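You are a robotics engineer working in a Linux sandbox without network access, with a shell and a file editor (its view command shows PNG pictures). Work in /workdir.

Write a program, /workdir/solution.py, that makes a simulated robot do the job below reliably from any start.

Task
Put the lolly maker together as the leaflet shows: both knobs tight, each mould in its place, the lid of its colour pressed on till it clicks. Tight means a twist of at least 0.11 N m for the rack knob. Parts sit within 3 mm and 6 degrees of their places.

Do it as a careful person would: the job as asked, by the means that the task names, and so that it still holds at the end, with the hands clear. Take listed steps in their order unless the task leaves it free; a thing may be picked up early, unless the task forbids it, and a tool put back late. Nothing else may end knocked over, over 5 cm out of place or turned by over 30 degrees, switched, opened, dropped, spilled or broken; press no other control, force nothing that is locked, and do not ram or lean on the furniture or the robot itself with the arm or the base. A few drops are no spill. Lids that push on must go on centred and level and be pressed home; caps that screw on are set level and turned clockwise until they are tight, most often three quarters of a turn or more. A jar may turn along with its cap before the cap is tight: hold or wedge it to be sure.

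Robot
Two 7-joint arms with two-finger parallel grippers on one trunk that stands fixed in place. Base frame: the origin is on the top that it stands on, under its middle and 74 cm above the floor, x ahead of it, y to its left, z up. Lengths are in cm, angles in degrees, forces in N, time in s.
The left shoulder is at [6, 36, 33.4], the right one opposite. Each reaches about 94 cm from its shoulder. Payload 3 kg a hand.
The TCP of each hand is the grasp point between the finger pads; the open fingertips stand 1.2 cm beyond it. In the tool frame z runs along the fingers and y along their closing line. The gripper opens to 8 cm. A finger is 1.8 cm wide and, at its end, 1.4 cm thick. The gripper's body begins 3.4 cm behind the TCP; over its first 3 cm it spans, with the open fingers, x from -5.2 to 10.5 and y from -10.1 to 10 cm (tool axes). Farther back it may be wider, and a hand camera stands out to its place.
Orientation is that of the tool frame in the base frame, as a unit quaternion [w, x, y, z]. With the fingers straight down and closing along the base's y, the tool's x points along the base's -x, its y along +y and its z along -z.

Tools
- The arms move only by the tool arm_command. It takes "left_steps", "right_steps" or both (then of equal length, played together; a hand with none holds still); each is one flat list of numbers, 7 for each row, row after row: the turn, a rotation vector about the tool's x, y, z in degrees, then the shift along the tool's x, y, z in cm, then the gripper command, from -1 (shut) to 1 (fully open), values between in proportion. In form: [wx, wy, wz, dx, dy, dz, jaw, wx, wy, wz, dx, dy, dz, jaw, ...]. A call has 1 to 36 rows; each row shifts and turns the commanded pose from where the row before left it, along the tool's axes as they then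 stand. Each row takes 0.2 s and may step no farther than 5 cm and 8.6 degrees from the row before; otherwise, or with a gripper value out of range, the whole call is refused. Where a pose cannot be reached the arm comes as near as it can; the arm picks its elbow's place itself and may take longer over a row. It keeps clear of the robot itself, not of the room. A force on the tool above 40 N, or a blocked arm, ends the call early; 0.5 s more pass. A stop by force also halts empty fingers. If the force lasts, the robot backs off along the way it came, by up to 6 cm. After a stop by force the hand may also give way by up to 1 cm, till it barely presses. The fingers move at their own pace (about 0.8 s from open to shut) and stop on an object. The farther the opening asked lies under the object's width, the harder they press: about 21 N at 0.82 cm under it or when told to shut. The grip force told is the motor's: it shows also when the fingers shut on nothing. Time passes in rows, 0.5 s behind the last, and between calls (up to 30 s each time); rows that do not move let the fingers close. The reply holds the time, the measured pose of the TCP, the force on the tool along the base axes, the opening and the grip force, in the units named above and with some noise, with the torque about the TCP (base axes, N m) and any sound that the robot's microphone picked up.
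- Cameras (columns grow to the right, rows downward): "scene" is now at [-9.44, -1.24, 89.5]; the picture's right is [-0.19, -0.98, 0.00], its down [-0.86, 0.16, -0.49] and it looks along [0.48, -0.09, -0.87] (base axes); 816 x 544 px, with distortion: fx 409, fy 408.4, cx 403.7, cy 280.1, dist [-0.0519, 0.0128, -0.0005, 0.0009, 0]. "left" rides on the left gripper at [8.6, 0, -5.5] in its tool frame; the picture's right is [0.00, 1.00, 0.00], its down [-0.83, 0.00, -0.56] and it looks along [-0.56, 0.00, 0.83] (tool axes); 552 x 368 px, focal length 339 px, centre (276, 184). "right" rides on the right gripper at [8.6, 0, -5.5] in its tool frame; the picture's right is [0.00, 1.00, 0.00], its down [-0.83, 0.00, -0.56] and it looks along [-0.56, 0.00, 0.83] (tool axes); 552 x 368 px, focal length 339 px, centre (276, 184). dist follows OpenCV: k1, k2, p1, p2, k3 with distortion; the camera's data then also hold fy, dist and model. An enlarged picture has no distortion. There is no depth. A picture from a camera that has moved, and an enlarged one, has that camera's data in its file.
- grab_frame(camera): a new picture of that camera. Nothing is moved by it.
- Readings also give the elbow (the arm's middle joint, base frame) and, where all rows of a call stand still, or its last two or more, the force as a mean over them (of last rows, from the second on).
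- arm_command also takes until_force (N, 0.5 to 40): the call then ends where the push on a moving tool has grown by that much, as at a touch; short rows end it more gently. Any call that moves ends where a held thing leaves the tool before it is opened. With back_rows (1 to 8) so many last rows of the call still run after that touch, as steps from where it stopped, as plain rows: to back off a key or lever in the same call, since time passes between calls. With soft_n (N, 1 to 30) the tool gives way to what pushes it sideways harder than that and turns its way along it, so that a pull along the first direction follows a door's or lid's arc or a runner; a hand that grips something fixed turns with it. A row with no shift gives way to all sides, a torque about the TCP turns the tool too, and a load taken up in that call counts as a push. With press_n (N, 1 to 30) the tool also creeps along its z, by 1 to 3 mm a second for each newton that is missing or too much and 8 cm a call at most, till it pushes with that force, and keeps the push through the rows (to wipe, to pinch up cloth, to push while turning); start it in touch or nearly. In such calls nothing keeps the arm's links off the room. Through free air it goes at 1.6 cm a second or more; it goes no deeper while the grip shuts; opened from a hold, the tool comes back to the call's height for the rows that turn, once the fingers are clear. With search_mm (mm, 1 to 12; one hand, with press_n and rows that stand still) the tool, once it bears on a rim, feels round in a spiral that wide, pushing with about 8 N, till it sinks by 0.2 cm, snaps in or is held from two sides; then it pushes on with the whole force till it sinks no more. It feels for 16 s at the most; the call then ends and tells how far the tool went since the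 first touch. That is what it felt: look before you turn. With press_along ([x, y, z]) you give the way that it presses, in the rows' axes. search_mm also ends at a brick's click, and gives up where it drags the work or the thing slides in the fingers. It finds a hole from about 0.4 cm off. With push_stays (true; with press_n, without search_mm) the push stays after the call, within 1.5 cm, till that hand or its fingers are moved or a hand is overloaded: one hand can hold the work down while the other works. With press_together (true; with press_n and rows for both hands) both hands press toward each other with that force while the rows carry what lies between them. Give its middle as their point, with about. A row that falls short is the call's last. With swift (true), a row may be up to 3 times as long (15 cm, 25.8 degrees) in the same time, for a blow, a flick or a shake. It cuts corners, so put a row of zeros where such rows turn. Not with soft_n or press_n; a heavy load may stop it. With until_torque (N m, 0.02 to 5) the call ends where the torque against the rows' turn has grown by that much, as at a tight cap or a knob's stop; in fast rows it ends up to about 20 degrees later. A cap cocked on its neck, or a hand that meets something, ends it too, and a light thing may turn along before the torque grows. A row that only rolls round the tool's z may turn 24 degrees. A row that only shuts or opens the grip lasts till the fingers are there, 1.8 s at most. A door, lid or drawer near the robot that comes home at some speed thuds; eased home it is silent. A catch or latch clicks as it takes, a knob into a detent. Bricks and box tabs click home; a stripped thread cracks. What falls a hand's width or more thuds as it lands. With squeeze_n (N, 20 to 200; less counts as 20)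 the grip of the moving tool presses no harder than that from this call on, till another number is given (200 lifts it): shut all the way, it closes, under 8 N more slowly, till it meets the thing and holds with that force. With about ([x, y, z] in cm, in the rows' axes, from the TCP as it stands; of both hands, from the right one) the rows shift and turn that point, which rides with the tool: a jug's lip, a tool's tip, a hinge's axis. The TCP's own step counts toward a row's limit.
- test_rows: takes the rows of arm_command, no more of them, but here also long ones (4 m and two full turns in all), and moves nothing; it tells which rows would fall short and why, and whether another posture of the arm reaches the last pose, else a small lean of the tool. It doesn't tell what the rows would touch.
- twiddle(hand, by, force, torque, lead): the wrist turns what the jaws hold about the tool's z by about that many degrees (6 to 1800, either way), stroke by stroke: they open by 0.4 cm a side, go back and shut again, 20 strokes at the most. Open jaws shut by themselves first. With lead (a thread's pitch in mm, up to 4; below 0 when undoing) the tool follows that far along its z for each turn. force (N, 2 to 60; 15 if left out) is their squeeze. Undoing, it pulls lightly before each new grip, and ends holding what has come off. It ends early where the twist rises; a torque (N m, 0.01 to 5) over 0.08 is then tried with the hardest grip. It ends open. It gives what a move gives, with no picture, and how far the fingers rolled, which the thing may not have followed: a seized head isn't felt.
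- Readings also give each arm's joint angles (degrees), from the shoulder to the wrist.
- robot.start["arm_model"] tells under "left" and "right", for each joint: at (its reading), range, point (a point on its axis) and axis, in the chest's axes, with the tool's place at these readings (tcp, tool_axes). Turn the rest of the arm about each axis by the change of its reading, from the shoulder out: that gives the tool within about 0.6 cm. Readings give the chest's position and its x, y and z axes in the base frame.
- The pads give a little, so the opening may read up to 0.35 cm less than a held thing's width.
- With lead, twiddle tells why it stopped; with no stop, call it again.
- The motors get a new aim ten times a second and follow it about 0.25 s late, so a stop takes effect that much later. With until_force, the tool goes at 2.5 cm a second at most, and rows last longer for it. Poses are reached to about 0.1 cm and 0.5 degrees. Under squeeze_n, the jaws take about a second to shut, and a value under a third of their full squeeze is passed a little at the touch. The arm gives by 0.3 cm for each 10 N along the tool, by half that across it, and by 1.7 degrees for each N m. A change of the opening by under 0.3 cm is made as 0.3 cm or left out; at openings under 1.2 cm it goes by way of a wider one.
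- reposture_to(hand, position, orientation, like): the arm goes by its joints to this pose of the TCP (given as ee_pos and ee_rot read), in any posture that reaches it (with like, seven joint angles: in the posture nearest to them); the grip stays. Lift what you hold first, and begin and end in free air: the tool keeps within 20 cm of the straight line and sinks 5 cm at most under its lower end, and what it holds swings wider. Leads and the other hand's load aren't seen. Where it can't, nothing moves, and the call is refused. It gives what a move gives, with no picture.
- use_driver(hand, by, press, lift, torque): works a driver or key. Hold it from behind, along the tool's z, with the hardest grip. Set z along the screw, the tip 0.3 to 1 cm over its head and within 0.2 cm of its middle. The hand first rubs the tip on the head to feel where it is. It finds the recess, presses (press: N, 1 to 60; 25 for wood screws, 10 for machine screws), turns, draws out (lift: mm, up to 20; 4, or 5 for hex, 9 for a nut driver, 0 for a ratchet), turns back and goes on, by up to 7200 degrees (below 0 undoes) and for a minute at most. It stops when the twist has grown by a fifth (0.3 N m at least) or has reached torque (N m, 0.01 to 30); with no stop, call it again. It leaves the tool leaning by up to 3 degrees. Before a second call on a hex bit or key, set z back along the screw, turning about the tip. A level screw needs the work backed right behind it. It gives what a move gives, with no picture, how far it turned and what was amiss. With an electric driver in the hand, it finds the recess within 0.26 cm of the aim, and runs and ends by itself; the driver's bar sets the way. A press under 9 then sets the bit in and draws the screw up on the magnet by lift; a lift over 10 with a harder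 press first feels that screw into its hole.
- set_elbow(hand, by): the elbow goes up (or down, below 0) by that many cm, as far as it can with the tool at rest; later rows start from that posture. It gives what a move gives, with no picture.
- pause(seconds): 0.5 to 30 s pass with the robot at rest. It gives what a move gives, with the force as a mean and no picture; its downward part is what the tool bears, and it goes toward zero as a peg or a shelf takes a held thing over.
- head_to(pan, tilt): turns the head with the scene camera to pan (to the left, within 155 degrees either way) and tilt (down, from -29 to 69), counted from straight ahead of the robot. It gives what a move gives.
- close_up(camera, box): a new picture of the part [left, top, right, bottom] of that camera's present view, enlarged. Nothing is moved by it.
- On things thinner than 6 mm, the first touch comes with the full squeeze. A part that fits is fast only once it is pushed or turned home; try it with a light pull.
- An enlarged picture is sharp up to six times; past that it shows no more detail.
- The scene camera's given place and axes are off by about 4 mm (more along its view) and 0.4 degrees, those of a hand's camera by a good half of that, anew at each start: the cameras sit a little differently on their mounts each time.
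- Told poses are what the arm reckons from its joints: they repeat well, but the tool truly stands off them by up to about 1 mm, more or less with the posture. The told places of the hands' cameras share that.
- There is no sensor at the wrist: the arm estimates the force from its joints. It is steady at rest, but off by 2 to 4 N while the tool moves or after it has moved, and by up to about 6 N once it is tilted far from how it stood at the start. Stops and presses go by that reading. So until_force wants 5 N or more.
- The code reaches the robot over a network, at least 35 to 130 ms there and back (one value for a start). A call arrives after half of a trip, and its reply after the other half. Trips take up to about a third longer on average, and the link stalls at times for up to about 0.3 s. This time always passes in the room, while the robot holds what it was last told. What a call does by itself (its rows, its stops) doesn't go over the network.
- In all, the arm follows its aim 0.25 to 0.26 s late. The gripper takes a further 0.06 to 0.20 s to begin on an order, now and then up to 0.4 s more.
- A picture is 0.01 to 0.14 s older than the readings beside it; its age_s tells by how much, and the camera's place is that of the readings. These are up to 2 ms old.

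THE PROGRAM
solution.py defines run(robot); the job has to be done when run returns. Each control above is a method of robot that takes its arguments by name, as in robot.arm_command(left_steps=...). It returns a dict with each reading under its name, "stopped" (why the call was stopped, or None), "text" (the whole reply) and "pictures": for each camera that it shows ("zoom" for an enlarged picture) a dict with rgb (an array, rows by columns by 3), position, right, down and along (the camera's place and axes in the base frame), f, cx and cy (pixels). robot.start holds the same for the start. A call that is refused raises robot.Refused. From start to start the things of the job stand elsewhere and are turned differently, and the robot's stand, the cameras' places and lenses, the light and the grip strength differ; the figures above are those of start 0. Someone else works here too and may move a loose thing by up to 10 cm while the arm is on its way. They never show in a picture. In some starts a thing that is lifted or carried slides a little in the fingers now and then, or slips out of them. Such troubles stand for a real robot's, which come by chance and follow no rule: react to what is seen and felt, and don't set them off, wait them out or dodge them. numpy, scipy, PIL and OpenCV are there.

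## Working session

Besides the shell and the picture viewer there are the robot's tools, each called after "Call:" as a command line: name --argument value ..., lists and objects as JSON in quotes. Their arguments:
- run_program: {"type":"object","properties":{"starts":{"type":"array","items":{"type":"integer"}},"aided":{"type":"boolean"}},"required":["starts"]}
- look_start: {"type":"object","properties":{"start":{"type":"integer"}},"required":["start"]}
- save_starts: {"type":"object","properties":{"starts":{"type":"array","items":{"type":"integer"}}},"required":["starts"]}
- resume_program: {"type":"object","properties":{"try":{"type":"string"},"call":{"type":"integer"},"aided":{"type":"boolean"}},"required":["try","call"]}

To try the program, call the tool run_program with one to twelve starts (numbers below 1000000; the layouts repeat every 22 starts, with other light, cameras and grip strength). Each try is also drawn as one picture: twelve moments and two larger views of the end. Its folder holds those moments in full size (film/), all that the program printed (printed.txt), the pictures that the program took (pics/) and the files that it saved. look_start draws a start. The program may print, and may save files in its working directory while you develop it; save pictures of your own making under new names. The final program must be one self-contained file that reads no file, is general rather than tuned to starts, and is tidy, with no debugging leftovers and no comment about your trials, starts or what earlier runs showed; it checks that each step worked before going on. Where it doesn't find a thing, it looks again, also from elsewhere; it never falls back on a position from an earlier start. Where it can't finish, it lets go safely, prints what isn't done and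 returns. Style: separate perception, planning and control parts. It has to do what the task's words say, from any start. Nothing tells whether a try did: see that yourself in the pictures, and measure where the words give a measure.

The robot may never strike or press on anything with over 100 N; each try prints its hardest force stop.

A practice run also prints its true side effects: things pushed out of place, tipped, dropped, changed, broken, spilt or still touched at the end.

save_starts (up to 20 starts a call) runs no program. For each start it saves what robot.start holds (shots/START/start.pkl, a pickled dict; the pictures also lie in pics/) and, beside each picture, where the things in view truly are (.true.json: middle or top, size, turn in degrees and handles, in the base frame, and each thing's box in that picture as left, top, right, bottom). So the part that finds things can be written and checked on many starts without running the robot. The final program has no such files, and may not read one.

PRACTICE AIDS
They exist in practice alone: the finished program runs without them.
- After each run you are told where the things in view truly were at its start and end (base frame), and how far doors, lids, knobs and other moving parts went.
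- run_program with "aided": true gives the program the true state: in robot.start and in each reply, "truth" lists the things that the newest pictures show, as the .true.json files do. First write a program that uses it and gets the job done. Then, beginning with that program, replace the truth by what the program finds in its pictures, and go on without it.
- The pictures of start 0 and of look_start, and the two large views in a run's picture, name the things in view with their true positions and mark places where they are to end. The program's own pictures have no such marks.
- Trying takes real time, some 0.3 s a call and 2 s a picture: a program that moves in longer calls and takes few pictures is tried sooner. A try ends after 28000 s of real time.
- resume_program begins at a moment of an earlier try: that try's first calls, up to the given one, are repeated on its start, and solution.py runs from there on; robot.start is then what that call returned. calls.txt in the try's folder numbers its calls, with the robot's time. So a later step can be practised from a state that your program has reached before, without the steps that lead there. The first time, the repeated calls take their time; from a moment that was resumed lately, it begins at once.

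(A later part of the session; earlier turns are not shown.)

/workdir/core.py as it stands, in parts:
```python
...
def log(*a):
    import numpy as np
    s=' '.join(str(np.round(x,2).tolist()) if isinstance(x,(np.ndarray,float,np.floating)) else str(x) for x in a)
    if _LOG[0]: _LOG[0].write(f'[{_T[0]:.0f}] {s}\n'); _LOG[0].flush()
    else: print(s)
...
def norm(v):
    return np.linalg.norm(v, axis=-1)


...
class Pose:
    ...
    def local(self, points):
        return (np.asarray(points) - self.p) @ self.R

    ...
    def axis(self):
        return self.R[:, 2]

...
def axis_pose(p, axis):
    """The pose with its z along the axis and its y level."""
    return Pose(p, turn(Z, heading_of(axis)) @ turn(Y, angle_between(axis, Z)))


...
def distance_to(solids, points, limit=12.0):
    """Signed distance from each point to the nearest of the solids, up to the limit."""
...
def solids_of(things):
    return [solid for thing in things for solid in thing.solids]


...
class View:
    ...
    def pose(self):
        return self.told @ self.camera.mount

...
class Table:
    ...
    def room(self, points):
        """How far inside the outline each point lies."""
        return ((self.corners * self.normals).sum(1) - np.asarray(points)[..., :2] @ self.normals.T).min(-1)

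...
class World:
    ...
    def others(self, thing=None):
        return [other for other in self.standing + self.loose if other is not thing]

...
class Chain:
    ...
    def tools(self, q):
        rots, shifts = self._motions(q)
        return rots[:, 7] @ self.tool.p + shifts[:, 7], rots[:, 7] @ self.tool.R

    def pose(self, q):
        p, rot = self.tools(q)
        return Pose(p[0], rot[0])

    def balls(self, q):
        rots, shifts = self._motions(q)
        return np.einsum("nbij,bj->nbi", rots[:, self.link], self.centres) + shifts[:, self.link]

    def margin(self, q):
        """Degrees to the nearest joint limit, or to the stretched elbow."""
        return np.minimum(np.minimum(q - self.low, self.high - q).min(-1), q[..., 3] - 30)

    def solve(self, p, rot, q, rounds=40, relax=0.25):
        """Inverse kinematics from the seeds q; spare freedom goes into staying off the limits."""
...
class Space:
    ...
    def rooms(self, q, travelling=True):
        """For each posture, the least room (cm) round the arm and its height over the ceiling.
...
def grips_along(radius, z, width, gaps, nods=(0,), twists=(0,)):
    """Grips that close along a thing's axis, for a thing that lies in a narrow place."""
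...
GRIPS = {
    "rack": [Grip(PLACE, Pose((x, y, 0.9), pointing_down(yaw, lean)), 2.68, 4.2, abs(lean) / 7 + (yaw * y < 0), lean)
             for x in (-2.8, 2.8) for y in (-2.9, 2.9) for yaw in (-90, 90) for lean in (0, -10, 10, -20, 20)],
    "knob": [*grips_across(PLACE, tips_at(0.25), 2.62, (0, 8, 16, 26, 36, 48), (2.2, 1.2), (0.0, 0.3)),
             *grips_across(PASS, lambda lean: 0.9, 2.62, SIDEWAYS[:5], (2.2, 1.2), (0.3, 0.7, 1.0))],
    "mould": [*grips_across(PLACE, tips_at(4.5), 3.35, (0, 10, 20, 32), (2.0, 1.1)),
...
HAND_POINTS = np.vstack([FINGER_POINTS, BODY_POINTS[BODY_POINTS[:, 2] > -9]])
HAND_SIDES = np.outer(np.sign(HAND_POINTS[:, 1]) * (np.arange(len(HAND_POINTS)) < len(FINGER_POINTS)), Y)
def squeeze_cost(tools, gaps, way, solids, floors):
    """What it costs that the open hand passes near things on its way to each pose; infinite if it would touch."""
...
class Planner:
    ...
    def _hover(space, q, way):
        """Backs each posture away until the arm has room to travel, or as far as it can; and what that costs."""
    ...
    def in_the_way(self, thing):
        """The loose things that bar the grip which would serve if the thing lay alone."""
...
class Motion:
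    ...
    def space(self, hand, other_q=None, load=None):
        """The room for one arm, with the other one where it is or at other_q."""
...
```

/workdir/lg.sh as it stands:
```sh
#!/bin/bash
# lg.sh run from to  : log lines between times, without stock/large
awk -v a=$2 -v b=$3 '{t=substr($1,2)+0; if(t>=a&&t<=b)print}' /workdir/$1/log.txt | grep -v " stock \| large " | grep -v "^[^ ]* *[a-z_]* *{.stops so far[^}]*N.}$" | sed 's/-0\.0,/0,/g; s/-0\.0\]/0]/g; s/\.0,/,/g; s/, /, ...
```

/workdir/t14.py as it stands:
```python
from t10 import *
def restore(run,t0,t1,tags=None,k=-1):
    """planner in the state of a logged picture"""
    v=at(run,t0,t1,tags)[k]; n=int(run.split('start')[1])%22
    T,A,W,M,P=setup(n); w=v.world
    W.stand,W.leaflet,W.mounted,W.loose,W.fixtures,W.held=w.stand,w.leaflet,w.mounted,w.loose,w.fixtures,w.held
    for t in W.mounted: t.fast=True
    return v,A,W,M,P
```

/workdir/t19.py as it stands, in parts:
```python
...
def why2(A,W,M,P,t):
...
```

```bash
cd /workdir && sed -i 's/^why(11,.*//' t19.py && cat > t20.py <<'E'
from t19 import *
v,A,W,M,P=restore('runs/029_start121',1005,1046)
t=[t for t in W.loose if str(t)=='green mould'][0]
print(P.in_the_way(t))
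W.loose=[t]; why2(A,W,M,P,t)
print([ (s.pose.p,s.half) for s in W.backdrop], W.table.room(t.centre))
for f in W.fixtures: print(f,f.pose.p,f.pose.yaw,f.pose.local(t.centre))
E
python t20.py; grep -n "green mould" mk/11/log.txt | grep -v stock | cut -c1-200 | head
```

```text
[]
green mould [ 18.56 -38.8    1.51] tilt 86 head -122 494 free 66 [(-115, 2.8), (-100, 2.8), (-85, 2.8), (-85, 3.1), (-72, 3.1), (-58, 3.1), (-58, 3.35), (-45, 3.1), (-45, 3.35), (0.0, 6.6), (58, 3.1), (58, 3.35), (72, 3.1), (85, 2.8), (85, 3.1), (100, 2.8), (115, 2.8), (130, 2.8)]
   left ik 207 best pass 130 [  23.   93.   64.   88.  -73.   21. -205.] room -2.8 margin 3.7 hover [inf]
   left ik 207 best pass 130 [  23.   93.   64.   88.  -73.   21. -205.] room -2.8 margin 3.7 hover [inf]
   left ik 207 best pass 130 [64. 57. 18. 88. 71. 20. 64.] room -2.8 margin 42.3 hover [inf]
   left ik 207 best pass 130 [57. 59. 27. 89. 60. 15. 68.] room -2.8 margin 40.1 hover [inf]
   right ik 87 best pass 130 [-13.  18.  24. 171. -58.  46.  14.] room 0.7 margin 3.2 hover [inf]
   right ik 87 best pass 130 [-28.  21.  36. 170. -62.  51.  17.] room 0.7 margin 3.9 hover [inf]
   right ik 87 best pass 130 [-13.  18.  24. 171. -58.  46.  14.] room 0.7 margin 3.2 hover [inf]
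   right ik 87 best pass 130 [-28.  21.  36. 170. -62.  51.  17.] room 0.7 margin 3.9 hover [inf]
   pick None 1.3104908466339111
[(array([ 34.33, 100.58,   9.5 ]), array([ 20. , 150. ,   9.5])), (array([ 29.38, 105.52,  20.  ]), array([ 20., 150.,  20.]))] 11.31793761798179
holders [71.46 22.62  0.03] 45.01615087235993 [-80.84  -6.     1.48]
tray [71.46 22.62  0.03] 45.01615087235993 [-80.84  -6.     1.48]
tray [ 26.94 -21.95   0.03] 45.00608918416636 [-17.84  -5.99   1.47]
174:[862] STEP the green mould at the back right
175:[862] pick green mould [44.3, -15.1, 3.3] tilt 0.0 right place 0 3.35 5.35 cost 3.48 [14.89, 2.74, 13.53, 149.72, -1.39, 27.63, -13.35]
176:[865]   confirm green mould [44.3, -15.1, 3.3] shift 0.0 sup 1.0 1.0 share 0.94
181:[871] STEP the green mould at the back right
188:[881]    SIMTOUCH -0.06 green mould stand
192:[888]   seated green mould [-0.01, -0.02, 0.09] tilt 0.1 sup 1.0 0.55
193:[888] STEP the green mould at the front left
219:[939] STEP the green mould at the front left
220:[939] pick green mould [18.52, -38.69, 1.52] tilt 85.73 right pass 130 2.8 4.0 cost 16.82 [48.38, -29.09, -60.84, 170.22, -28.08, 76.3, 16.2]
221:[946]   confirm green mould [18.52, -38.69, 1.52] shift 0.03 sup 1.0 1.0 share 0.94
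```

```bash
cd /workdir && cat > t20.py <<'E'
from t19 import *
v,A,W,M,P=restore('runs/029_start121',1005,1046)
t=[t for t in W.loose if str(t)=='green mould'][0]
rng=np.random.default_rng(0)
for alone in (0,1):
  if alone: W.loose=[t]
  F=axis_pose(t.pose.p,t.pose.axis); G=[g for g in GRIPS[t.kind]+grips_along(1.0,3.3,6.6,(8.0,),(0,),(0,)) if (F.R@g.tool.axis)[2]<-.4]; tools=[F@g.tool for g in G]; th=W.others()
  c=squeeze_cost(tools,[g.gap for g in G],Z,solids_of(x for x in th if x.kind!='tray')+W.backdrop,solids_of(x for x in th if x.kind=='tray')); ok=np.flatnonzero(np.isfinite(c))
  h='right'; ch=A.chains[h]; sp=M.space(h,M.PARKED)
  p,r=np.array([tools[k].p for k in ok]),np.array([tools[k].R for k in ok]); N=60; i=np.repeat(np.arange(len(ok)),N)
  sd=rng.uniform([-120,-60,-120,140,-150,0,-200],[120,70,120,172,150,170,110],(len(i),7))
  q,s=ch.solve(p[i],r[i],sd,rounds=60); q,i=q[s],i[s]
  room,mar=sp.rooms(q,False)[0],ch.margin(q); seen=set()
  for k in np.argsort(-np.minimum(room*2,mar)):
    if i[k] in seen: continue
    seen.add(i[k]); g=G[ok[i[k]]]; b=ch.balls(q[k])[0]; w,sh=ch.link>=5,ch.link<=2
    d=norm(b[w][:,None]-b[sh][None])-(ch.radii[w,None]+ch.radii[sh]-.5); a,o=np.unravel_index(d.argmin(),d.shape)
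    print(alone,g.use,g.lean,g.width,'tilt',round(180-tools[ok[i[k]]].tilt),q[k].round(),'room',room[k].round(1),'mar',mar[k].round(1),'pair',ch.link[w][a],ch.link[sh][o],b[sh][o].round(),d.min().round(1),'hover',P._hover(sp,q[k:k+1],Z)[1])
    if len(seen)>7: break
E
python t20.py; ./lg.sh runs/029_start102 0 2000 | grep -A12 "pick green mould \[19" | head -30
```

```text
0 move 0.0 6.6 tilt 16 [ 133.  -27. -132.  167.  122.  -19.   92.] room 2.1 mar 7.4 pair 7 0 [  6. -36.  10.] 2.1 hover [7.46]
0 move 0.0 6.6 tilt 4 [  -6.   13.  -15.  171. -153.    3.  -16.] room 0.2 mar 3.1 pair 7 0 [  6. -36.  10.] 0.2 hover [inf]
0 pass -100 2.8 tilt 14 [  33.   19.  -42.  172. -119.    1. -128.] room -1.5 mar 2.1 pair 7 0 [  6. -36.   5.] -1.5 hover [inf]
0 pass -100 2.8 tilt 14 [  34.   20.  -43.  171. -122.   -0. -124.] room -1.5 mar 2.8 pair 7 0 [  6. -36.   5.] -1.5 hover [inf]
0 pass 100 2.8 tilt 14 [-143.  -22.  137.  169. -128.   -2.   65.] room -1.5 mar 4.8 pair 7 0 [  6. -36.   5.] -1.5 hover [inf]
0 pass 100 2.8 tilt 14 [  47.   23.   -9.  170.  127.   -2. -147.] room -1.5 mar 4.4 pair 7 0 [  6. -36.   5.] -1.5 hover [inf]
0 pass 100 2.8 tilt 14 [  28.   19.  -38.  171. -121.    2.   54.] room -1.6 mar 2.7 pair 7 0 [  6. -36.   5.] -1.6 hover [inf]
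0 pass 100 2.8 tilt 14 [-147.  -22.  141.  169. -130.   -1.   67.] room -1.6 mar 5.3 pair 7 0 [  6. -36.   5.] -1.6 hover [inf]
1 move 0.0 6.6 tilt 16 [  10.   25.  -37.  164. -133.  -16.  -41.] room 2.1 mar 10.1 pair 7 0 [  6. -36.  10.] 2.1 hover [7.12]
1 pass 130 2.8 tilt 44 [-21.  19.  31. 170. -60.  48.  15.] room 0.7 mar 3.6 pair 7 0 [  6. -36.   5.] 0.7 hover [inf]
1 pass 130 2.8 tilt 44 [-20.  19.  30. 171. -60.  48.  15.] room 0.7 mar 3.5 pair 7 0 [  6. -36.   5.] 0.7 hover [inf]
1 move 0.0 6.6 tilt 4 [  -6.   13.  -15.  171. -153.    3.  -16.] room 0.2 mar 3.1 pair 7 0 [  6. -36.  10.] 0.2 hover [inf]
1 pass -115 2.8 tilt 29 [  67.   43.  -49.  157. -140.  -21.  -79.] room -0.4 mar 11.9 pair 7 0 [  6. -36.   5.] -0.4 hover [inf]
1 pass 115 2.8 tilt 29 [  18.   35.   18.  160.  124.  -26. -143.] room -0.4 mar 7.4 pair 7 0 [  6. -36.   5.] -0.4 hover [inf]
1 pass -115 2.8 tilt 29 [  67.   44.  -49.  157. -140.  -21.  -79.] room -0.4 mar 11.8 pair 7 0 [  6. -36.   5.] -0.4 hover [inf]
1 pass 115 2.8 tilt 29 [  18.   35.   18.  160.  124.  -26. -143.] room -0.4 mar 7.4 pair 7 0 [  6. -36.   5.] -0.4 hover [inf]
[1037] pick green mould [19.4,-38.79,1.46] tilt 85.94 right pass 130 2.8 5.0 cost 20.35 [-15.92,-13.36,47.1,164.4,-4,66.96,-16.51]
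[1047] confirm green mould [19.4,-38.79,1.46] shift 0.06 sup 0.93 1.0 share 0.84
[1047] joint [19.41,-38.78,1.41] tilt 84.82 sup 0.95
[1052] advance right short [-0.01,0.03,0.03] force [-1.9,0.5,0.2]
[1054] closed right gap 2.89 for 2.8 force [-2.6,0.6,0.6]
[1057] held [0,0.01,0.0] [-0.07,0.58,0.11] sup 0.96 0.54 1 gap 2.89
[1057] STEP the green mould at the front left
[1064] held [0.18,0,0.15] [-0.18,1.35,0.24] sup 0.68 0.56 7 gap 2.86
[1064] pass [52.95,-6.65,16.44] [-10.7,29.2,29,117.2,50,65.3,43.4] [50.9,-2.89,17.81] [11.47,8.02,23.16,141.22,142.48,39.56,-12.88] 3.31
[1071] held [0.15,-0.03,-0.15] [0.11,0.41,-0.1] sup 0.93 0.59 1 gap 2.86
[1075] advance left short [0.02,-0.02,0.01] force [-0.7,1.1,-0.7]
[1076] closed left gap 3.56 for 3.35 force [-0.7,1,-0.6]
[1081] STEP the green mould at the front left
```

```bash
cd /workdir && cat > t20.py <<'E'
from t19 import *
v,A,W,M,P=restore('runs/029_start101',1385,1423)
t=[t for t in W.loose if str(t)=='green lid'][0]
H=W.fixtures[0]; print(H.pose.local(t.pose.p),H.pose.R.T@t.pose.axis)
F=axis_pose(t.pose.p,t.pose.axis); th=W.others()
out=[]
for rad,z,gap,nod,tw in itertools.product((2.2,2.45),(-.1,),(2.4,3,3.8,4.6),(0,-12,12,-24,24,-30,30),(0,)):
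  for g in grips_along(rad,z,1.0,(gap,),(nod,),(tw,)):
    tool=F@g.tool
    if tool.axis[2]>-.62: continue
    pts=tool(HAND_POINTS+gap/2*HAND_SIDES); pts=np.vstack([pts+b*Z for b in (0,.7,1.5,2.5,4,6)])
    own=distance_to(t.solids,pts,2).min(); oth=distance_to(solids_of(x for x in th if x is not t),pts,2).min()
    out.append((min(own,oth),own,oth,rad,gap,nod,180-tool.tilt))
for o in sorted(out,reverse=True)[:24]: print(np.round(o,2))
E
python t20.py
```

```text
[5.05 3.77 2.66] [-0.9  -0.05 -0.43]
[ 0.25  0.25  0.25  2.45  2.4  12.   13.59]
[  0.25   0.25   0.25   2.45   2.4  -12.    13.59]
[ 0.19  0.19  0.25  2.45  3.   12.   13.59]
[  0.19   0.19   0.25   2.45   3.   -12.    13.59]
[ 0.12  0.12  0.25  2.45  3.8  12.   13.59]
[  0.12   0.12   0.25   2.45   3.8  -12.    13.59]
[ 0.09  0.09  0.94  2.45  3.   24.    1.59]
[  0.09   0.09   0.94   2.45   3.   -24.     1.59]
[ 0.09  0.09  0.92  2.2   3.8  24.    1.59]
[  0.09   0.09   0.92   2.2    3.8  -24.     1.59]
[  0.09   0.09   0.92   2.45   3.8  -24.     1.59]
[ 0.09  0.09  0.92  2.45  3.8  24.    1.59]
[  0.09   0.09   0.94   2.2    3.8  -30.     4.41]
[ 0.09  0.09  0.94  2.2   3.8  30.    4.41]
[ 0.09  0.09  0.96  2.2   3.   30.    4.41]
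[  0.09   0.09   0.96   2.2    3.   -30.     4.41]
[  0.09   0.09   0.96   2.2    2.4  -24.     1.59]
[ 0.09  0.09  0.96  2.2   2.4  24.    1.59]
[  0.09   0.09   0.9    2.2    4.6  -24.     1.59]
[ 0.09  0.09  0.9   2.2   4.6  24.    1.59]
[ 0.09  0.09  1.    2.45  3.   30.    4.41]
[  0.09   0.09   1.     2.45   3.   -30.     4.41]
[  0.09   0.09   0.9    2.45   4.6  -24.     1.59]
[ 0.09  0.09  0.9   2.45  4.6  24.    1.59]
```

```bash
cd /workdir && grep -h "pick .* move" runs/02*/log.txt | cut -c1-130 | head -20; grep -l "pick .* move" runs/02*/log.txt; cat > t20.py <<'E'
from t19 import *
v,A,W,M,P=restore('runs/029_start101',1385,1423)
t=[t for t in W.loose if str(t)=='green lid'][0]
F=axis_pose(t.pose.p,t.pose.axis); th=W.others(); print(F.R.T@t.pose.R[:,0])
out=[]
for rad,z,gap,nod,tw in itertools.product((2.2,2.45,2.7,2.9),(-.1,.15,.4),(2.4,3,3.8),(-12,12,-18,18,-24,24),(0,)):
  for g in grips_along(rad,z,1.0,(gap,),(nod,),(tw,)):
    tool=F@g.tool
    if tool.axis[2]>-.95: continue
    pts=tool(HAND_POINTS+gap/2*HAND_SIDES); pts=np.vstack([pts+b*Z for b in (0,.7,1.5,2.5,4,6)])
    own=distance_to(t.solids,pts,2).min(); oth=distance_to(solids_of(x for x in th if x is not t),pts,2).min()
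    if nod>0: out.append((min(own,oth),own,oth,rad,z,gap,nod,180-tool.tilt))
for rad in (2.2,2.45,2.7,2.9):
  for o in sorted([o for o in out if o[3]==rad],reverse=True)[:5]: print(np.round(o,2))
E
python t20.py
```

```text
[1430] pick yellow lid [81.22, 24.06, 3.01] tilt 114.17 left move 0.0 1.0 3.0 cost 22.54 [15.92, 53.87, -0.85, 62.47, -24.95, 69.2
[1427] pick red lid [72.51, 18.4, 3.05] tilt 115.28 left move 0.0 1.0 3.0 cost 22.64 [6.24, 54.04, 6.62, 59.57, 8.85, 87.6, -57.0]
[1182] pick red lid [73.99, 19.37, 3.24] tilt 115.25 left move 0.0 1.0 3.0 cost 22.7 [-5.5, 49.51, 17.35, 71.88, 13.39, 73.68, -60
[1295] pick red lid [75.97, 21.2, 3.12] tilt 114.9 left move 0.0 1.0 3.0 cost 23.8 [14.25, 61.66, -19.5, 48.64, 37.37, 93.59, 101.
[909] pick green mould [41.9, -29.82, 1.51] tilt 85.31 right move 0.0 6.6 8.0 cost 18.64 [-16.28, -10.28, 29.36, 164.9, 4.13, 21.0
runs/024_start47/log.txt
runs/024_start65/log.txt
runs/027_start94/log.txt
runs/027_start97/log.txt
runs/029_start102/log.txt
[ 1.    0.03 -0.  ]
[ 0.09  0.09  0.91  2.2   0.15  3.8  24.    1.59]
[ 0.09  0.09  0.92  2.2  -0.1   3.8  24.    1.59]
[ 0.09  0.09  0.9   2.2   0.4   3.8  24.    1.59]
[ 0.09  0.09  0.92  2.2  -0.1   2.4  18.    7.59]
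[ 0.09  0.09  0.96  2.2  -0.1   2.4  24.    1.59]
[ 0.25  0.25  0.25  2.45 -0.1   2.4  12.   13.59]
[ 0.19  0.19  0.25  2.45 -0.1   3.   12.   13.59]
[ 0.14  0.19  0.14  2.45  0.15  3.   12.   13.59]
[ 0.14  0.17  0.14  2.45  0.15  2.4  12.   13.59]
[ 0.12  0.12  0.14  2.45  0.15  3.8  12.   13.59]
[ 0.42  0.42  0.48  2.7  -0.1   2.4  12.   13.59]
[ 0.42  0.42  0.48  2.7  -0.1   3.   12.   13.59]
[ 0.37  0.42  0.37  2.7   0.15  3.   12.   13.59]
[ 0.34  0.34  0.48  2.7  -0.1   3.8  12.   13.59]
[ 0.34  0.34  0.37  2.7   0.15  3.8  12.   13.59]
[ 0.62  0.62  0.66  2.9  -0.1   3.   12.   13.59]
[ 0.54  0.54  0.55  2.9   0.15  3.8  12.   13.59]
[ 0.54  0.54  0.66  2.9  -0.1   3.8  12.   13.59]
[ 0.47  0.47  0.55  2.9   0.15  3.   12.   13.59]
[ 0.44  0.54  0.44  2.9   0.4   3.8  12.   13.59]
```

```bash
cd /workdir && grep -h -A5 "pick .* move 0.0 1.0" runs/02*/log.txt | grep closed | cut -c1-80; ./lg.sh runs/029_start121 540 640 150 | head -40
```

```text
[1203]   closed left gap 0.94 for 1.0 force [-0.6, -0.4, 5.4]
[1315]   closed left gap 0.92 for 1.0 force [-0.2, -0.2, -1.7]
[550] confirm knob [81.39,10.66,0.75] shift 0.03 sup 1.0 1.0 share 0.82
[550] joint [81.37,10.68,0.76] tilt 0.0 sup 0.96
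[555] advance left short [-0.07,-0.03,0] force [3,-1.1,1.7]
[556] closed left gap 2.57 for 2.62 force [3,-1.9,0.8]
[559] held [0,0,-0.01] [0,-0.7,0.0] sup 1.0 0.47 1 gap 2.57
[559] STEP the right knob
[559] place left [53.65,12.58,6.36] tilt 7.3 4.02 cost 1.28 [6.57,12.95,18.64,136.27,-4.5,24.56,-13.92]
[565] held [0,0,0.01] [0,-0.23,0.0] sup 1.0 0.47 1 gap 2.57
[565] stand [0.48,-0.55,0] -1.09 sup 0.26 0.33
[565] TROUBLE the stand is not where it was 
[604] stand [-0.01,-0.82,0.0] -0.91 sup 0.3 0.67
[604] mounted 2 loose 12
[604] STEP the right knob
[604] place left [56.93,12.92,6.37] tilt 7.07 4.02 cost 1.35 [8.79,16.73,14.75,129.51,0.8,28.9,-41.25]
[624] held [0,0,0.01] [-0.01,0.08,0.01] sup 1.0 0.48 1 gap 2.57
[624] stand [0,-0.01,0] -0.2 sup 0.94 0.37
[629] advance left short [-0.05,0.03,-0.01] force [3,-3,0.9]
[629] held [-0.01,0,-0.03] [0.01,-0.06,0.0] sup 0.98 0.47 1 gap 2.57
[629] stand [-0.01,-0.03,0.0] -0.03 sup 0.81 0.27
[636] STOP row 11 (left hand): force 
[636] sunk [-0.02,0.02,0.62] force [1.5,-0.5,2.0]
[640] stand [-0.03,0.04,0] 0.16 sup 0.83 0.36
[640] seated knob [0.01,0.01,0.66] tilt 0.18 sup 1.0 0.61
[640] STEP the right knob
```

```bash
cd /workdir && grep -n "TROUBLE\|40 N" runs/029_start105/log.txt runs/029_start102/log.txt | cut -c1-200
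```

```text
runs/029_start105/log.txt:103:[519]     twiddle STOP the force on the tool passed its limit at 40 N (the readings are from after the stop) {'fingers rolled': 170.0, 'strokes': 2}
runs/029_start105/log.txt:264:[1138] TROUBLE the stand is not where it was 
runs/029_start102/log.txt:142:[810] TROUBLE the red mould slipped out of the left hand 
runs/029_start102/log.txt:321:[1205] TROUBLE the yellow mould sits too high 
```

```bash
cd /workdir && ./lg.sh runs/029_start105 295 560 190 | grep -v "held\|advance" | head -30; echo; ./lg.sh runs/029_start105 1110 1180 150; echo; ./lg.sh runs/029_start102 1180 1250 150; echo;  ./lg.sh runs/029_start101 1080 1217 150
```

```text
[295] STOP row 6 (right hand): force 
[295] sunk [0.11,-0.11,1.06] force [1.4,-0.2,-0.7]
[298] stand [0,-0.02,0.0] -0.11 sup 0.79 0.37
[298] seated knob [0,-0.06,0.64] tilt 0.09 sup 1.0 0.64
[298] STEP the left knob
[310] stand [0.09,-0.13,0] 0.24 sup 0.91 0.51
[317] closed left gap 2.6 for 2.6 force [-2.6,1,3.4]
[317] screw right [-28.46,1.36,74.93,152.79,-2.9,26.88,-56.82] [1.65,13.4,27.95,136.13,-11.66,32.53,-95.52]
[323] stand [-0.06,0.13,0.0] -0.23 sup 0.81 0.57
[332] closed right gap 2.63 for 2.62 force [-0.5,-2,-1.2]
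[373] twiddle {'fingers rolled': 600,'strokes': 5}
[373] twiddled [-0.11,-0.1,0.05] 4.13 [-0.6,0.9,1.9] [52.5,13,-4.5,151.6,4.1,16.1,-1.6]
[418] twiddle {'fingers rolled': 600,'strokes': 5}
[418] twiddled [-0.16,-0.09,-0.06] 3.95 [-1.5,-0.7,2.7] [52.7,13.2,-4.6,151.6,3.7,16.1,-0.8]
[464] twiddle {'fingers rolled': 600,'strokes': 5}
[464] twiddled [-0.12,-0.03,-0.14] 4.08 [0.1,0.6,1.3] [52.2,13.4,-4.1,151.4,3.1,16,-0.2]
[506] twiddle STOP the twist at the wrist rose to the torque asked for {'fingers rolled': 383,'strokes': 5}
[506] twiddled [-0.05,0,-0.09] 4.06 [-1.1,-1.1,0.9] [46.8,13.3,0.3,151.5,-1.1,15.6,-23.9]
[519] twiddle STOP the force on the tool passed its limit at 40 N (the readings are from after the stop) {'fingers rolled': 170,'strokes': 2}
[519] twiddled [-0.19,0.09,0.03] 2.47 [0.4,1.5,0.9] [71.6,14.3,-20.4,151.2,17.8,16.3,101.8]

[1114] advance right short [-0.01,-0.06,-0.01] force [1,-1.5,-1.2]
[1115] closed right gap 3.54 for 3.35 force [-0.7,-3.8,-1.2]
[1121] STEP the yellow mould at the front right
[1121] place right [48.14,4.54,6.5] tilt 0.0 4.75 cost 1.52 [5.78,21.61,39.57,118.55,-19.02,46.07,-28.03]
[1132] held [0,-0.01,-0.09] [0.6,-1.51,0] sup 1.0 0.53 1 gap 3.54
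[1132] stand [-0.08,0,0.01] 0.12 sup 0.57 0.28
[1138] advance right short [0.04,0.02,0.01] force [0.2,-0.7,-1.3]
[1138] held [0,-0.02,0.05] [0.03,-0.19,0] sup 0.81 0.53 1 gap 3.54
[1138] stand [0.04,0.15,0.0] 0.01 sup 0.38 0.23
[1138] TROUBLE the stand is not where it was 
[1163] stand [0.04,0.01,0] -0.04 sup 0.8 0.47
[1163] mounted 8 loose 6
[1163] STEP the yellow mould at the front right
[1163] place right [48.09,4.62,6.45] tilt 1.81 4.75 cost 1.6 [5.49,22.76,40.53,117.06,-20.78,48.79,-36.66]
[1173] held [0,-0.01,-0.06] [0.3,-0.05,0.01] sup 1.0 0.53 1 gap 3.54
[1173] stand [-0.08,0.01,0.0] -0.02 sup 0.63 0.34
[1179] advance right short [-0.05,0,0.04] force [-1.6,-0.3,-1.2]
[1179] held [0,-0.01,0.15] [-0.17,-1.71,0] sup 0.77 0.54 1 gap 3.54
[1179] stand [-0.02,0.04,0.0] -0.06 sup 0.47 0.22

[1180] advance right short [0,-0.03,0] force [0,0.5,1.4]
[1181] closed right gap 3.51 for 3.35 force [0,0.5,1.4]
[1184] held [0,0,-0.09] [-0.19,-1.98,-0.02] sup 1.0 0.53 1 gap 3.51
[1184] STEP the yellow mould at the front right
[1184] place right [52.86,6.57,6.41] tilt 1.98 4.75 cost 1.73 [17.07,27.77,28.09,105.94,-17.8,52.07,-23.11]
[1189] held [0,0.01,0.1] [-0.15,-0.64,0] sup 1.0 0.53 1 gap 3.48
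[1189] stand [0.01,-0.06,0] 0.13 sup 0.65 0.33
[1196] advance right short [0.05,0.01,-0.02] force [0.4,-0.7,0.0]
[1196] held [-0.01,0.02,0.3] [0.49,-2.35,0.03] sup 0.86 0.57 1 gap 3.48
[1196] stand [-0.06,-0.05,0.01] -0.5 sup 0.53 0.23
[1201] sunk [0.06,0,0.09] force [-0.9,0.4,4.0]
[1205] stand [0.02,-0.01,0.0] 0.43 sup 0.65 0.41
[1205] seated yellow mould [0.03,0.01,1.02] tilt 0.37 sup 0.73 0.61
[1205] TROUBLE the yellow mould sits too high 
[1218] stand [0.01,0.04,0.0] -0.11 sup 0.8 0.45
[1218] mounted 8 loose 7
[1218] STEP the yellow mould at the front right
[1218] pick yellow mould [52.96,6.35,4.59] tilt 8.52 left place 0 3.35 5.35 cost 3.62 [4.73,19.39,25.52,128.28,0.06,31.96,-75.65]
[1228] confirm yellow mould [52.96,6.35,4.59] shift 0.21 sup 0.66 0.57 share 0.64
[1228] joint [52.97,6.39,4.57] tilt 8.78 sup 0.81
[1234] advance left short [-0.03,-0.01,-0.04] force [-0.4,-0.8,-0.3]
[1235] closed left gap 3.54 for 3.35 force [-0.8,0.6,2.7]
[1238] held [0,0,0.36] [1.2,-2.76,0.05] sup 1.0 0.55 1 gap 3.54
[1238] STEP the yellow mould at the front right
[1238] place left [52.74,6.3,6.85] tilt 3.01 4.75 cost 0.99 [9.54,12.97,23.73,125.85,-12.13,42.42,-66.32]
[1240] held [0.01,-0.01,-0.11] [0.65,0.63,0.01] sup 1.0 0.56 1 gap 3.54
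[1240] stand [0.02,-0.03,0] -0.37 sup 0.75 0.4
[1246] advance left short [0.02,0.02,-0.05] force [0.3,-0.3,0.7]
[1246] held [-0.01,-0.02,0.24] [-0.13,-1.34,0.01] sup 1.0 0.57 1 gap 3.54
[1246] stand [0.04,0.06,0.01] 0.1 sup 0.62 0.26

[1080] closed left gap 1.45 for 1.45 force [-0.7,0.6,0.9]
[1082] held [-0.08,0,0.15] [-0.21,1.53,14.59] sup 0.92 0.38 1 gap 1.45
[1082] STEP the yellow lid at the back middle
[1082] place left [47.04,3.89,9.69] tilt 1.54 2.85 cost 1.24 [-28.81,17.75,66.91,131.03,-21.49,44.57,-84.95]
[1089] held [-0.16,-0.01,0.11] [-0.04,0.71,0.49] sup 0.88 0.52 1 gap 1.45
[1089] stand [0.02,0.04,0] -0.09 sup 0.66 0.29
[1095] advance left short [0.01,-0.06,0.02] force [-0.9,-1,4.4]
[1095] held [-0.12,0,0.49] [-2.19,0.23,-49.35] sup 0.73 0.19 7 gap 1.48
[1095] stand [0.06,0.03,0.01] -0.11 sup 0.58 0.22
[1100] sunk [-0.03,0.11,-0.17] force [0.1,0,2.7]
[1102] press 12 [47.43,4.28,10.06] [-0.2,2.1,12.7]
[1104] press 20 [47.43,4.21,10.04] [-2.6,3.4,21.0]
[1106] press 30 [47.46,4.17,10.03] [-5.3,4.9,31.5]
[1110] stand [-0.07,-0.07,0] 0.09 sup 0.63 0.34
[1110] seated yellow lid [0.04,-0.02,-0.08] tilt 0.21 sup 0.73 0.64
[1110] STEP the yellow lid at the back middle
[1112] stand [0,0.03,0] 0.06 sup 0.64 0.28
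[1117] STOP row 11 (left hand): force 
[1117] advance left short [-0.01,0.01,-0.04] force [-0.2,-0.1,3.8]
[1118] closed left gap 1.42 for 1.45 force [-0.2,-0.4,3.4]
[1120] held [0.72,0,0.1] [0.17,20.83,-0.91] sup 0.92 0.26 4 gap 1.48
[1120] stand [0.01,0,0.0] 0.01 sup 0.59 0.28
[1120] mouth? 33 1.0
[1125] advance left short [-0.01,0.03,0.01] force [0.1,0.4,2.6]
[1125] held [-0.01,-0.01,-0.24] [-2.63,-4.28,-6.74] sup 0.93 0.2 1 gap 1.48
[1125] stand [-0.18,-0.09,0] 0.68 sup 0.63 0.25
[1132] STOP row 10 (left hand): force 
[1132] sunk [-0.02,-0.01,0.24] force [1.1,0.5,2.1]
[1134] press 12 [46.85,3.73,9.42] [1.4,1.8,10.8]
[1136] press 20 [46.89,3.65,9.42] [-0.9,2.6,19.3]
[1138] press 30 [46.93,3.61,9.41] [-4.2,4.1,30.4]
[1142] {'heard': 'snap'}
[1142] stand [-0.08,-0.03,0.01] -0.16 sup 0.55 0.28
[1142] seated yellow lid [-0.01,0.01,-0.16] tilt 0.42 sup 0.89 0.51
[1142] TROUBLE the yellow lid does not click 
[1153] stand [0.03,0.01,-0.01] -0.1 sup 0.78 0.43
[1153] mounted 11 loose 4
[1153] STEP the yellow lid at the back middle
[1162] stand [-0.02,0.02,-0.01] -0.03 sup 0.66 0.31
[1166] advance left short [-0.03,-0.01,-0.02] force [-1.7,-0.6,2.3]
[1167] closed left gap 1.48 for 1.45 force [-1.7,-0.4,2.5]
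[1169] held [-0.05,0,0.11] [-0.08,0.33,-1.37] sup 0.78 0.21 1 gap 1.48
[1169] stand [0.02,-0.03,0.01] 0.19 sup 0.53 0.24
[1169] mouth? 36 0.0
[1171] advance left short [-0.03,0,-0.07] force [-1.6,0.4,2.1]
[1171] held [-0.02,0,0.02] [-0.03,-0.62,-2.08] sup 0.83 0.18 1 gap 1.48
[1171] stand [-0.02,0.01,0.01] -0.13 sup 0.54 0.22
[1178] sunk [-0.07,-0.06,-0.12] force [-1.3,-0.5,2.0]
[1181] stand [-0.01,0,0.0] -0.04 sup 0.53 0.34
[1181] seated yellow lid [0,0.01,-0.1] tilt 0.3 sup 1.0 0.64
[1181] STEP the green lid at the back right
[1181] pick green lid [63.42,15.33,5.34] tilt 7.57 left place 0 1.45 3.65 cost 3.94 [-17.45,31.75,40.43,114.91,-40.5,43.41,-89.23]
[1190] confirm green lid [63.42,15.33,5.34] shift 0.04 sup 1.0 0.83 share 0.78
[1190] joint [63.41,15.32,5.24] tilt 7.58 sup 0.83
[1194] advance left short [0.05,0.04,0.01] force [-0.1,1.1,2.7]
[1195] closed left gap 1.48 for 1.45 force [0.2,0.4,2.8]
[1197] held [0.04,-0.01,-0.07] [0.39,-1.05,44.54] sup 0.85 0.52 1 gap 1.48
[1197] STEP the green lid at the back right
[1197] place left [49.55,8.45,9.48] tilt 1.09 2.85 cost 1.23 [-37.73,17.26,70.04,133.27,-25.04,42.41,-97.37]
[1201] held [0.03,-0.02,0] [-0.81,-0.28,19.14] sup 0.97 0.49 1 gap 1.48
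[1201] stand [-0.02,-0.02,0] -0.07 sup 0.75 0.32
[1206] advance left short [-0.04,0.05,0.02] force [-1.4,1.7,2.0]
[1206] held [0.03,-0.01,-0.05] [-0.04,0.2,-0.41] sup 0.76 0.13 1 gap 1.48
[1206] stand [0.02,0,0.0] 0.05 sup 0.65 0.21
[1211] STOP row 10 (left hand): force 
[1211] sunk [0.05,-0.01,0.15] force [-0.6,0.9,3.9]
[1213] {'heard': 'snap'}
[1213] press 12 [49.57,8.32,9.46] [-0.5,2.5,9.8]
[1217] stand [-0.02,0.02,0] -0.05 sup 0.63 0.34
[1217] seated green lid [0.02,-0.02,-0.15] tilt 0.6 sup 0.98 0.62
[1217] STEP the green lid at the front left
[1217] TROUBLE there is no grip on any lid for it 
```

```bash
cd /workdir && for r in runs/029_*; do echo -n "$r: "; grep "  twiddle \|STEP the .* knob" $r/log.txt | sed -E "s/.*STEP.*/|/; s/.*twiddle (STOP)? *(the twist|the force)?.*rolled': ([0-9-]*).*/\3\2/; s/the twist/T/; s/the force/F/" | uniq -c | awk '{printf "%s%s ", ($2=="|"?"":($1>1?$1"x":"")), $2}'; echo; done 2>/dev/null
```

```text
runs/029_start101: | 3x600 366T 2T | 3x600 379T 17T 
runs/029_start102: | 3x600 374T 89T | 3x600 399T 113T 
runs/029_start103: | 3x600 346 2x2T | 3x600 364T 2T 
runs/029_start104: | 3x600 345T 22T | 3x600 374T 48T 
runs/029_start105: | 3x600 383T 170F 205T 229T | 3x600 439T 22T 
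runs/029_start106: | 3x600 332T 2T | 3x600 403T 56T 
runs/029_start121: | 3x600 354T 1T | 3x600 369T 46T 
```

```bash
cd /workdir && cat > t21.py <<'E'
import re,glob,numpy as np
R=[]
for f in sorted(glob.glob('runs/02[4-9]_*/log.txt')):
    L=open(f).read().split('\n')
    for k,l in enumerate(L):
        m=re.search(r'^\[(\d+)\]\s+stand \[(.*?)\] (\S+) sup (\S+) (\S+)',l)
        if m and not any(w in L[k+1] for w in ('stock','large','mounted')):
            d=np.array(eval(m[2])); s,seen=float(m[4]),float(m[5])
            R.append((s,seen,np.hypot(*d[:2]),float(m[3]),f[5:-8],m[1],'TROUBLE the stand' in L[k+1]))
print(len(R)); 
for r in sorted(R):
    if r[0]<.47 and r[1]>.1: print(np.round(r[:4],2),*r[4:])
E
python t21.py | head -50
```

```text
1387
[ 0.11  0.54  0.34 -0.65] 024_start47 732 True
[0.21 0.63 0.14 0.14] 026_start75 290 True
[0.22 0.63 0.13 0.36] 026_start75 476 True
[0.22 0.64 0.13 0.28] 026_start75 446 True
[0.23 0.6  0.14 0.04] 026_start75 224 True
[0.23 0.63 0.13 0.26] 026_start75 383 True
[0.24 0.63 0.14 0.42] 026_start75 351 True
[0.24 0.63 0.15 0.26] 026_start75 322 True
[0.24 0.63 0.15 0.34] 026_start75 414 True
[0.24 0.64 0.15 0.33] 026_start75 259 True
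[ 0.26  0.33  0.73 -1.09] 029_start121 565 True
[ 0.35  0.52  0.39 -0.96] 028_start47 767 True
[0.38 0.23 0.16 0.01] 029_start105 1138 True
[0.41 0.24 0.03 0.04] 024_start65 1294 False
[ 0.41  0.37  0.04 -0.19] 026_start79 561 False
[ 0.43  0.2   0.04 -0.58] 024_start65 1199 False
[0.44 0.22 0.02 0.09] 024_start51 1255 False
[0.44 0.34 0.03 0.22] 026_start79 542 False
[ 0.45  0.32  0.   -0.03] 026_start74 612 False
[ 0.46  0.32  0.04 -0.28] 026_start76 816 False
```

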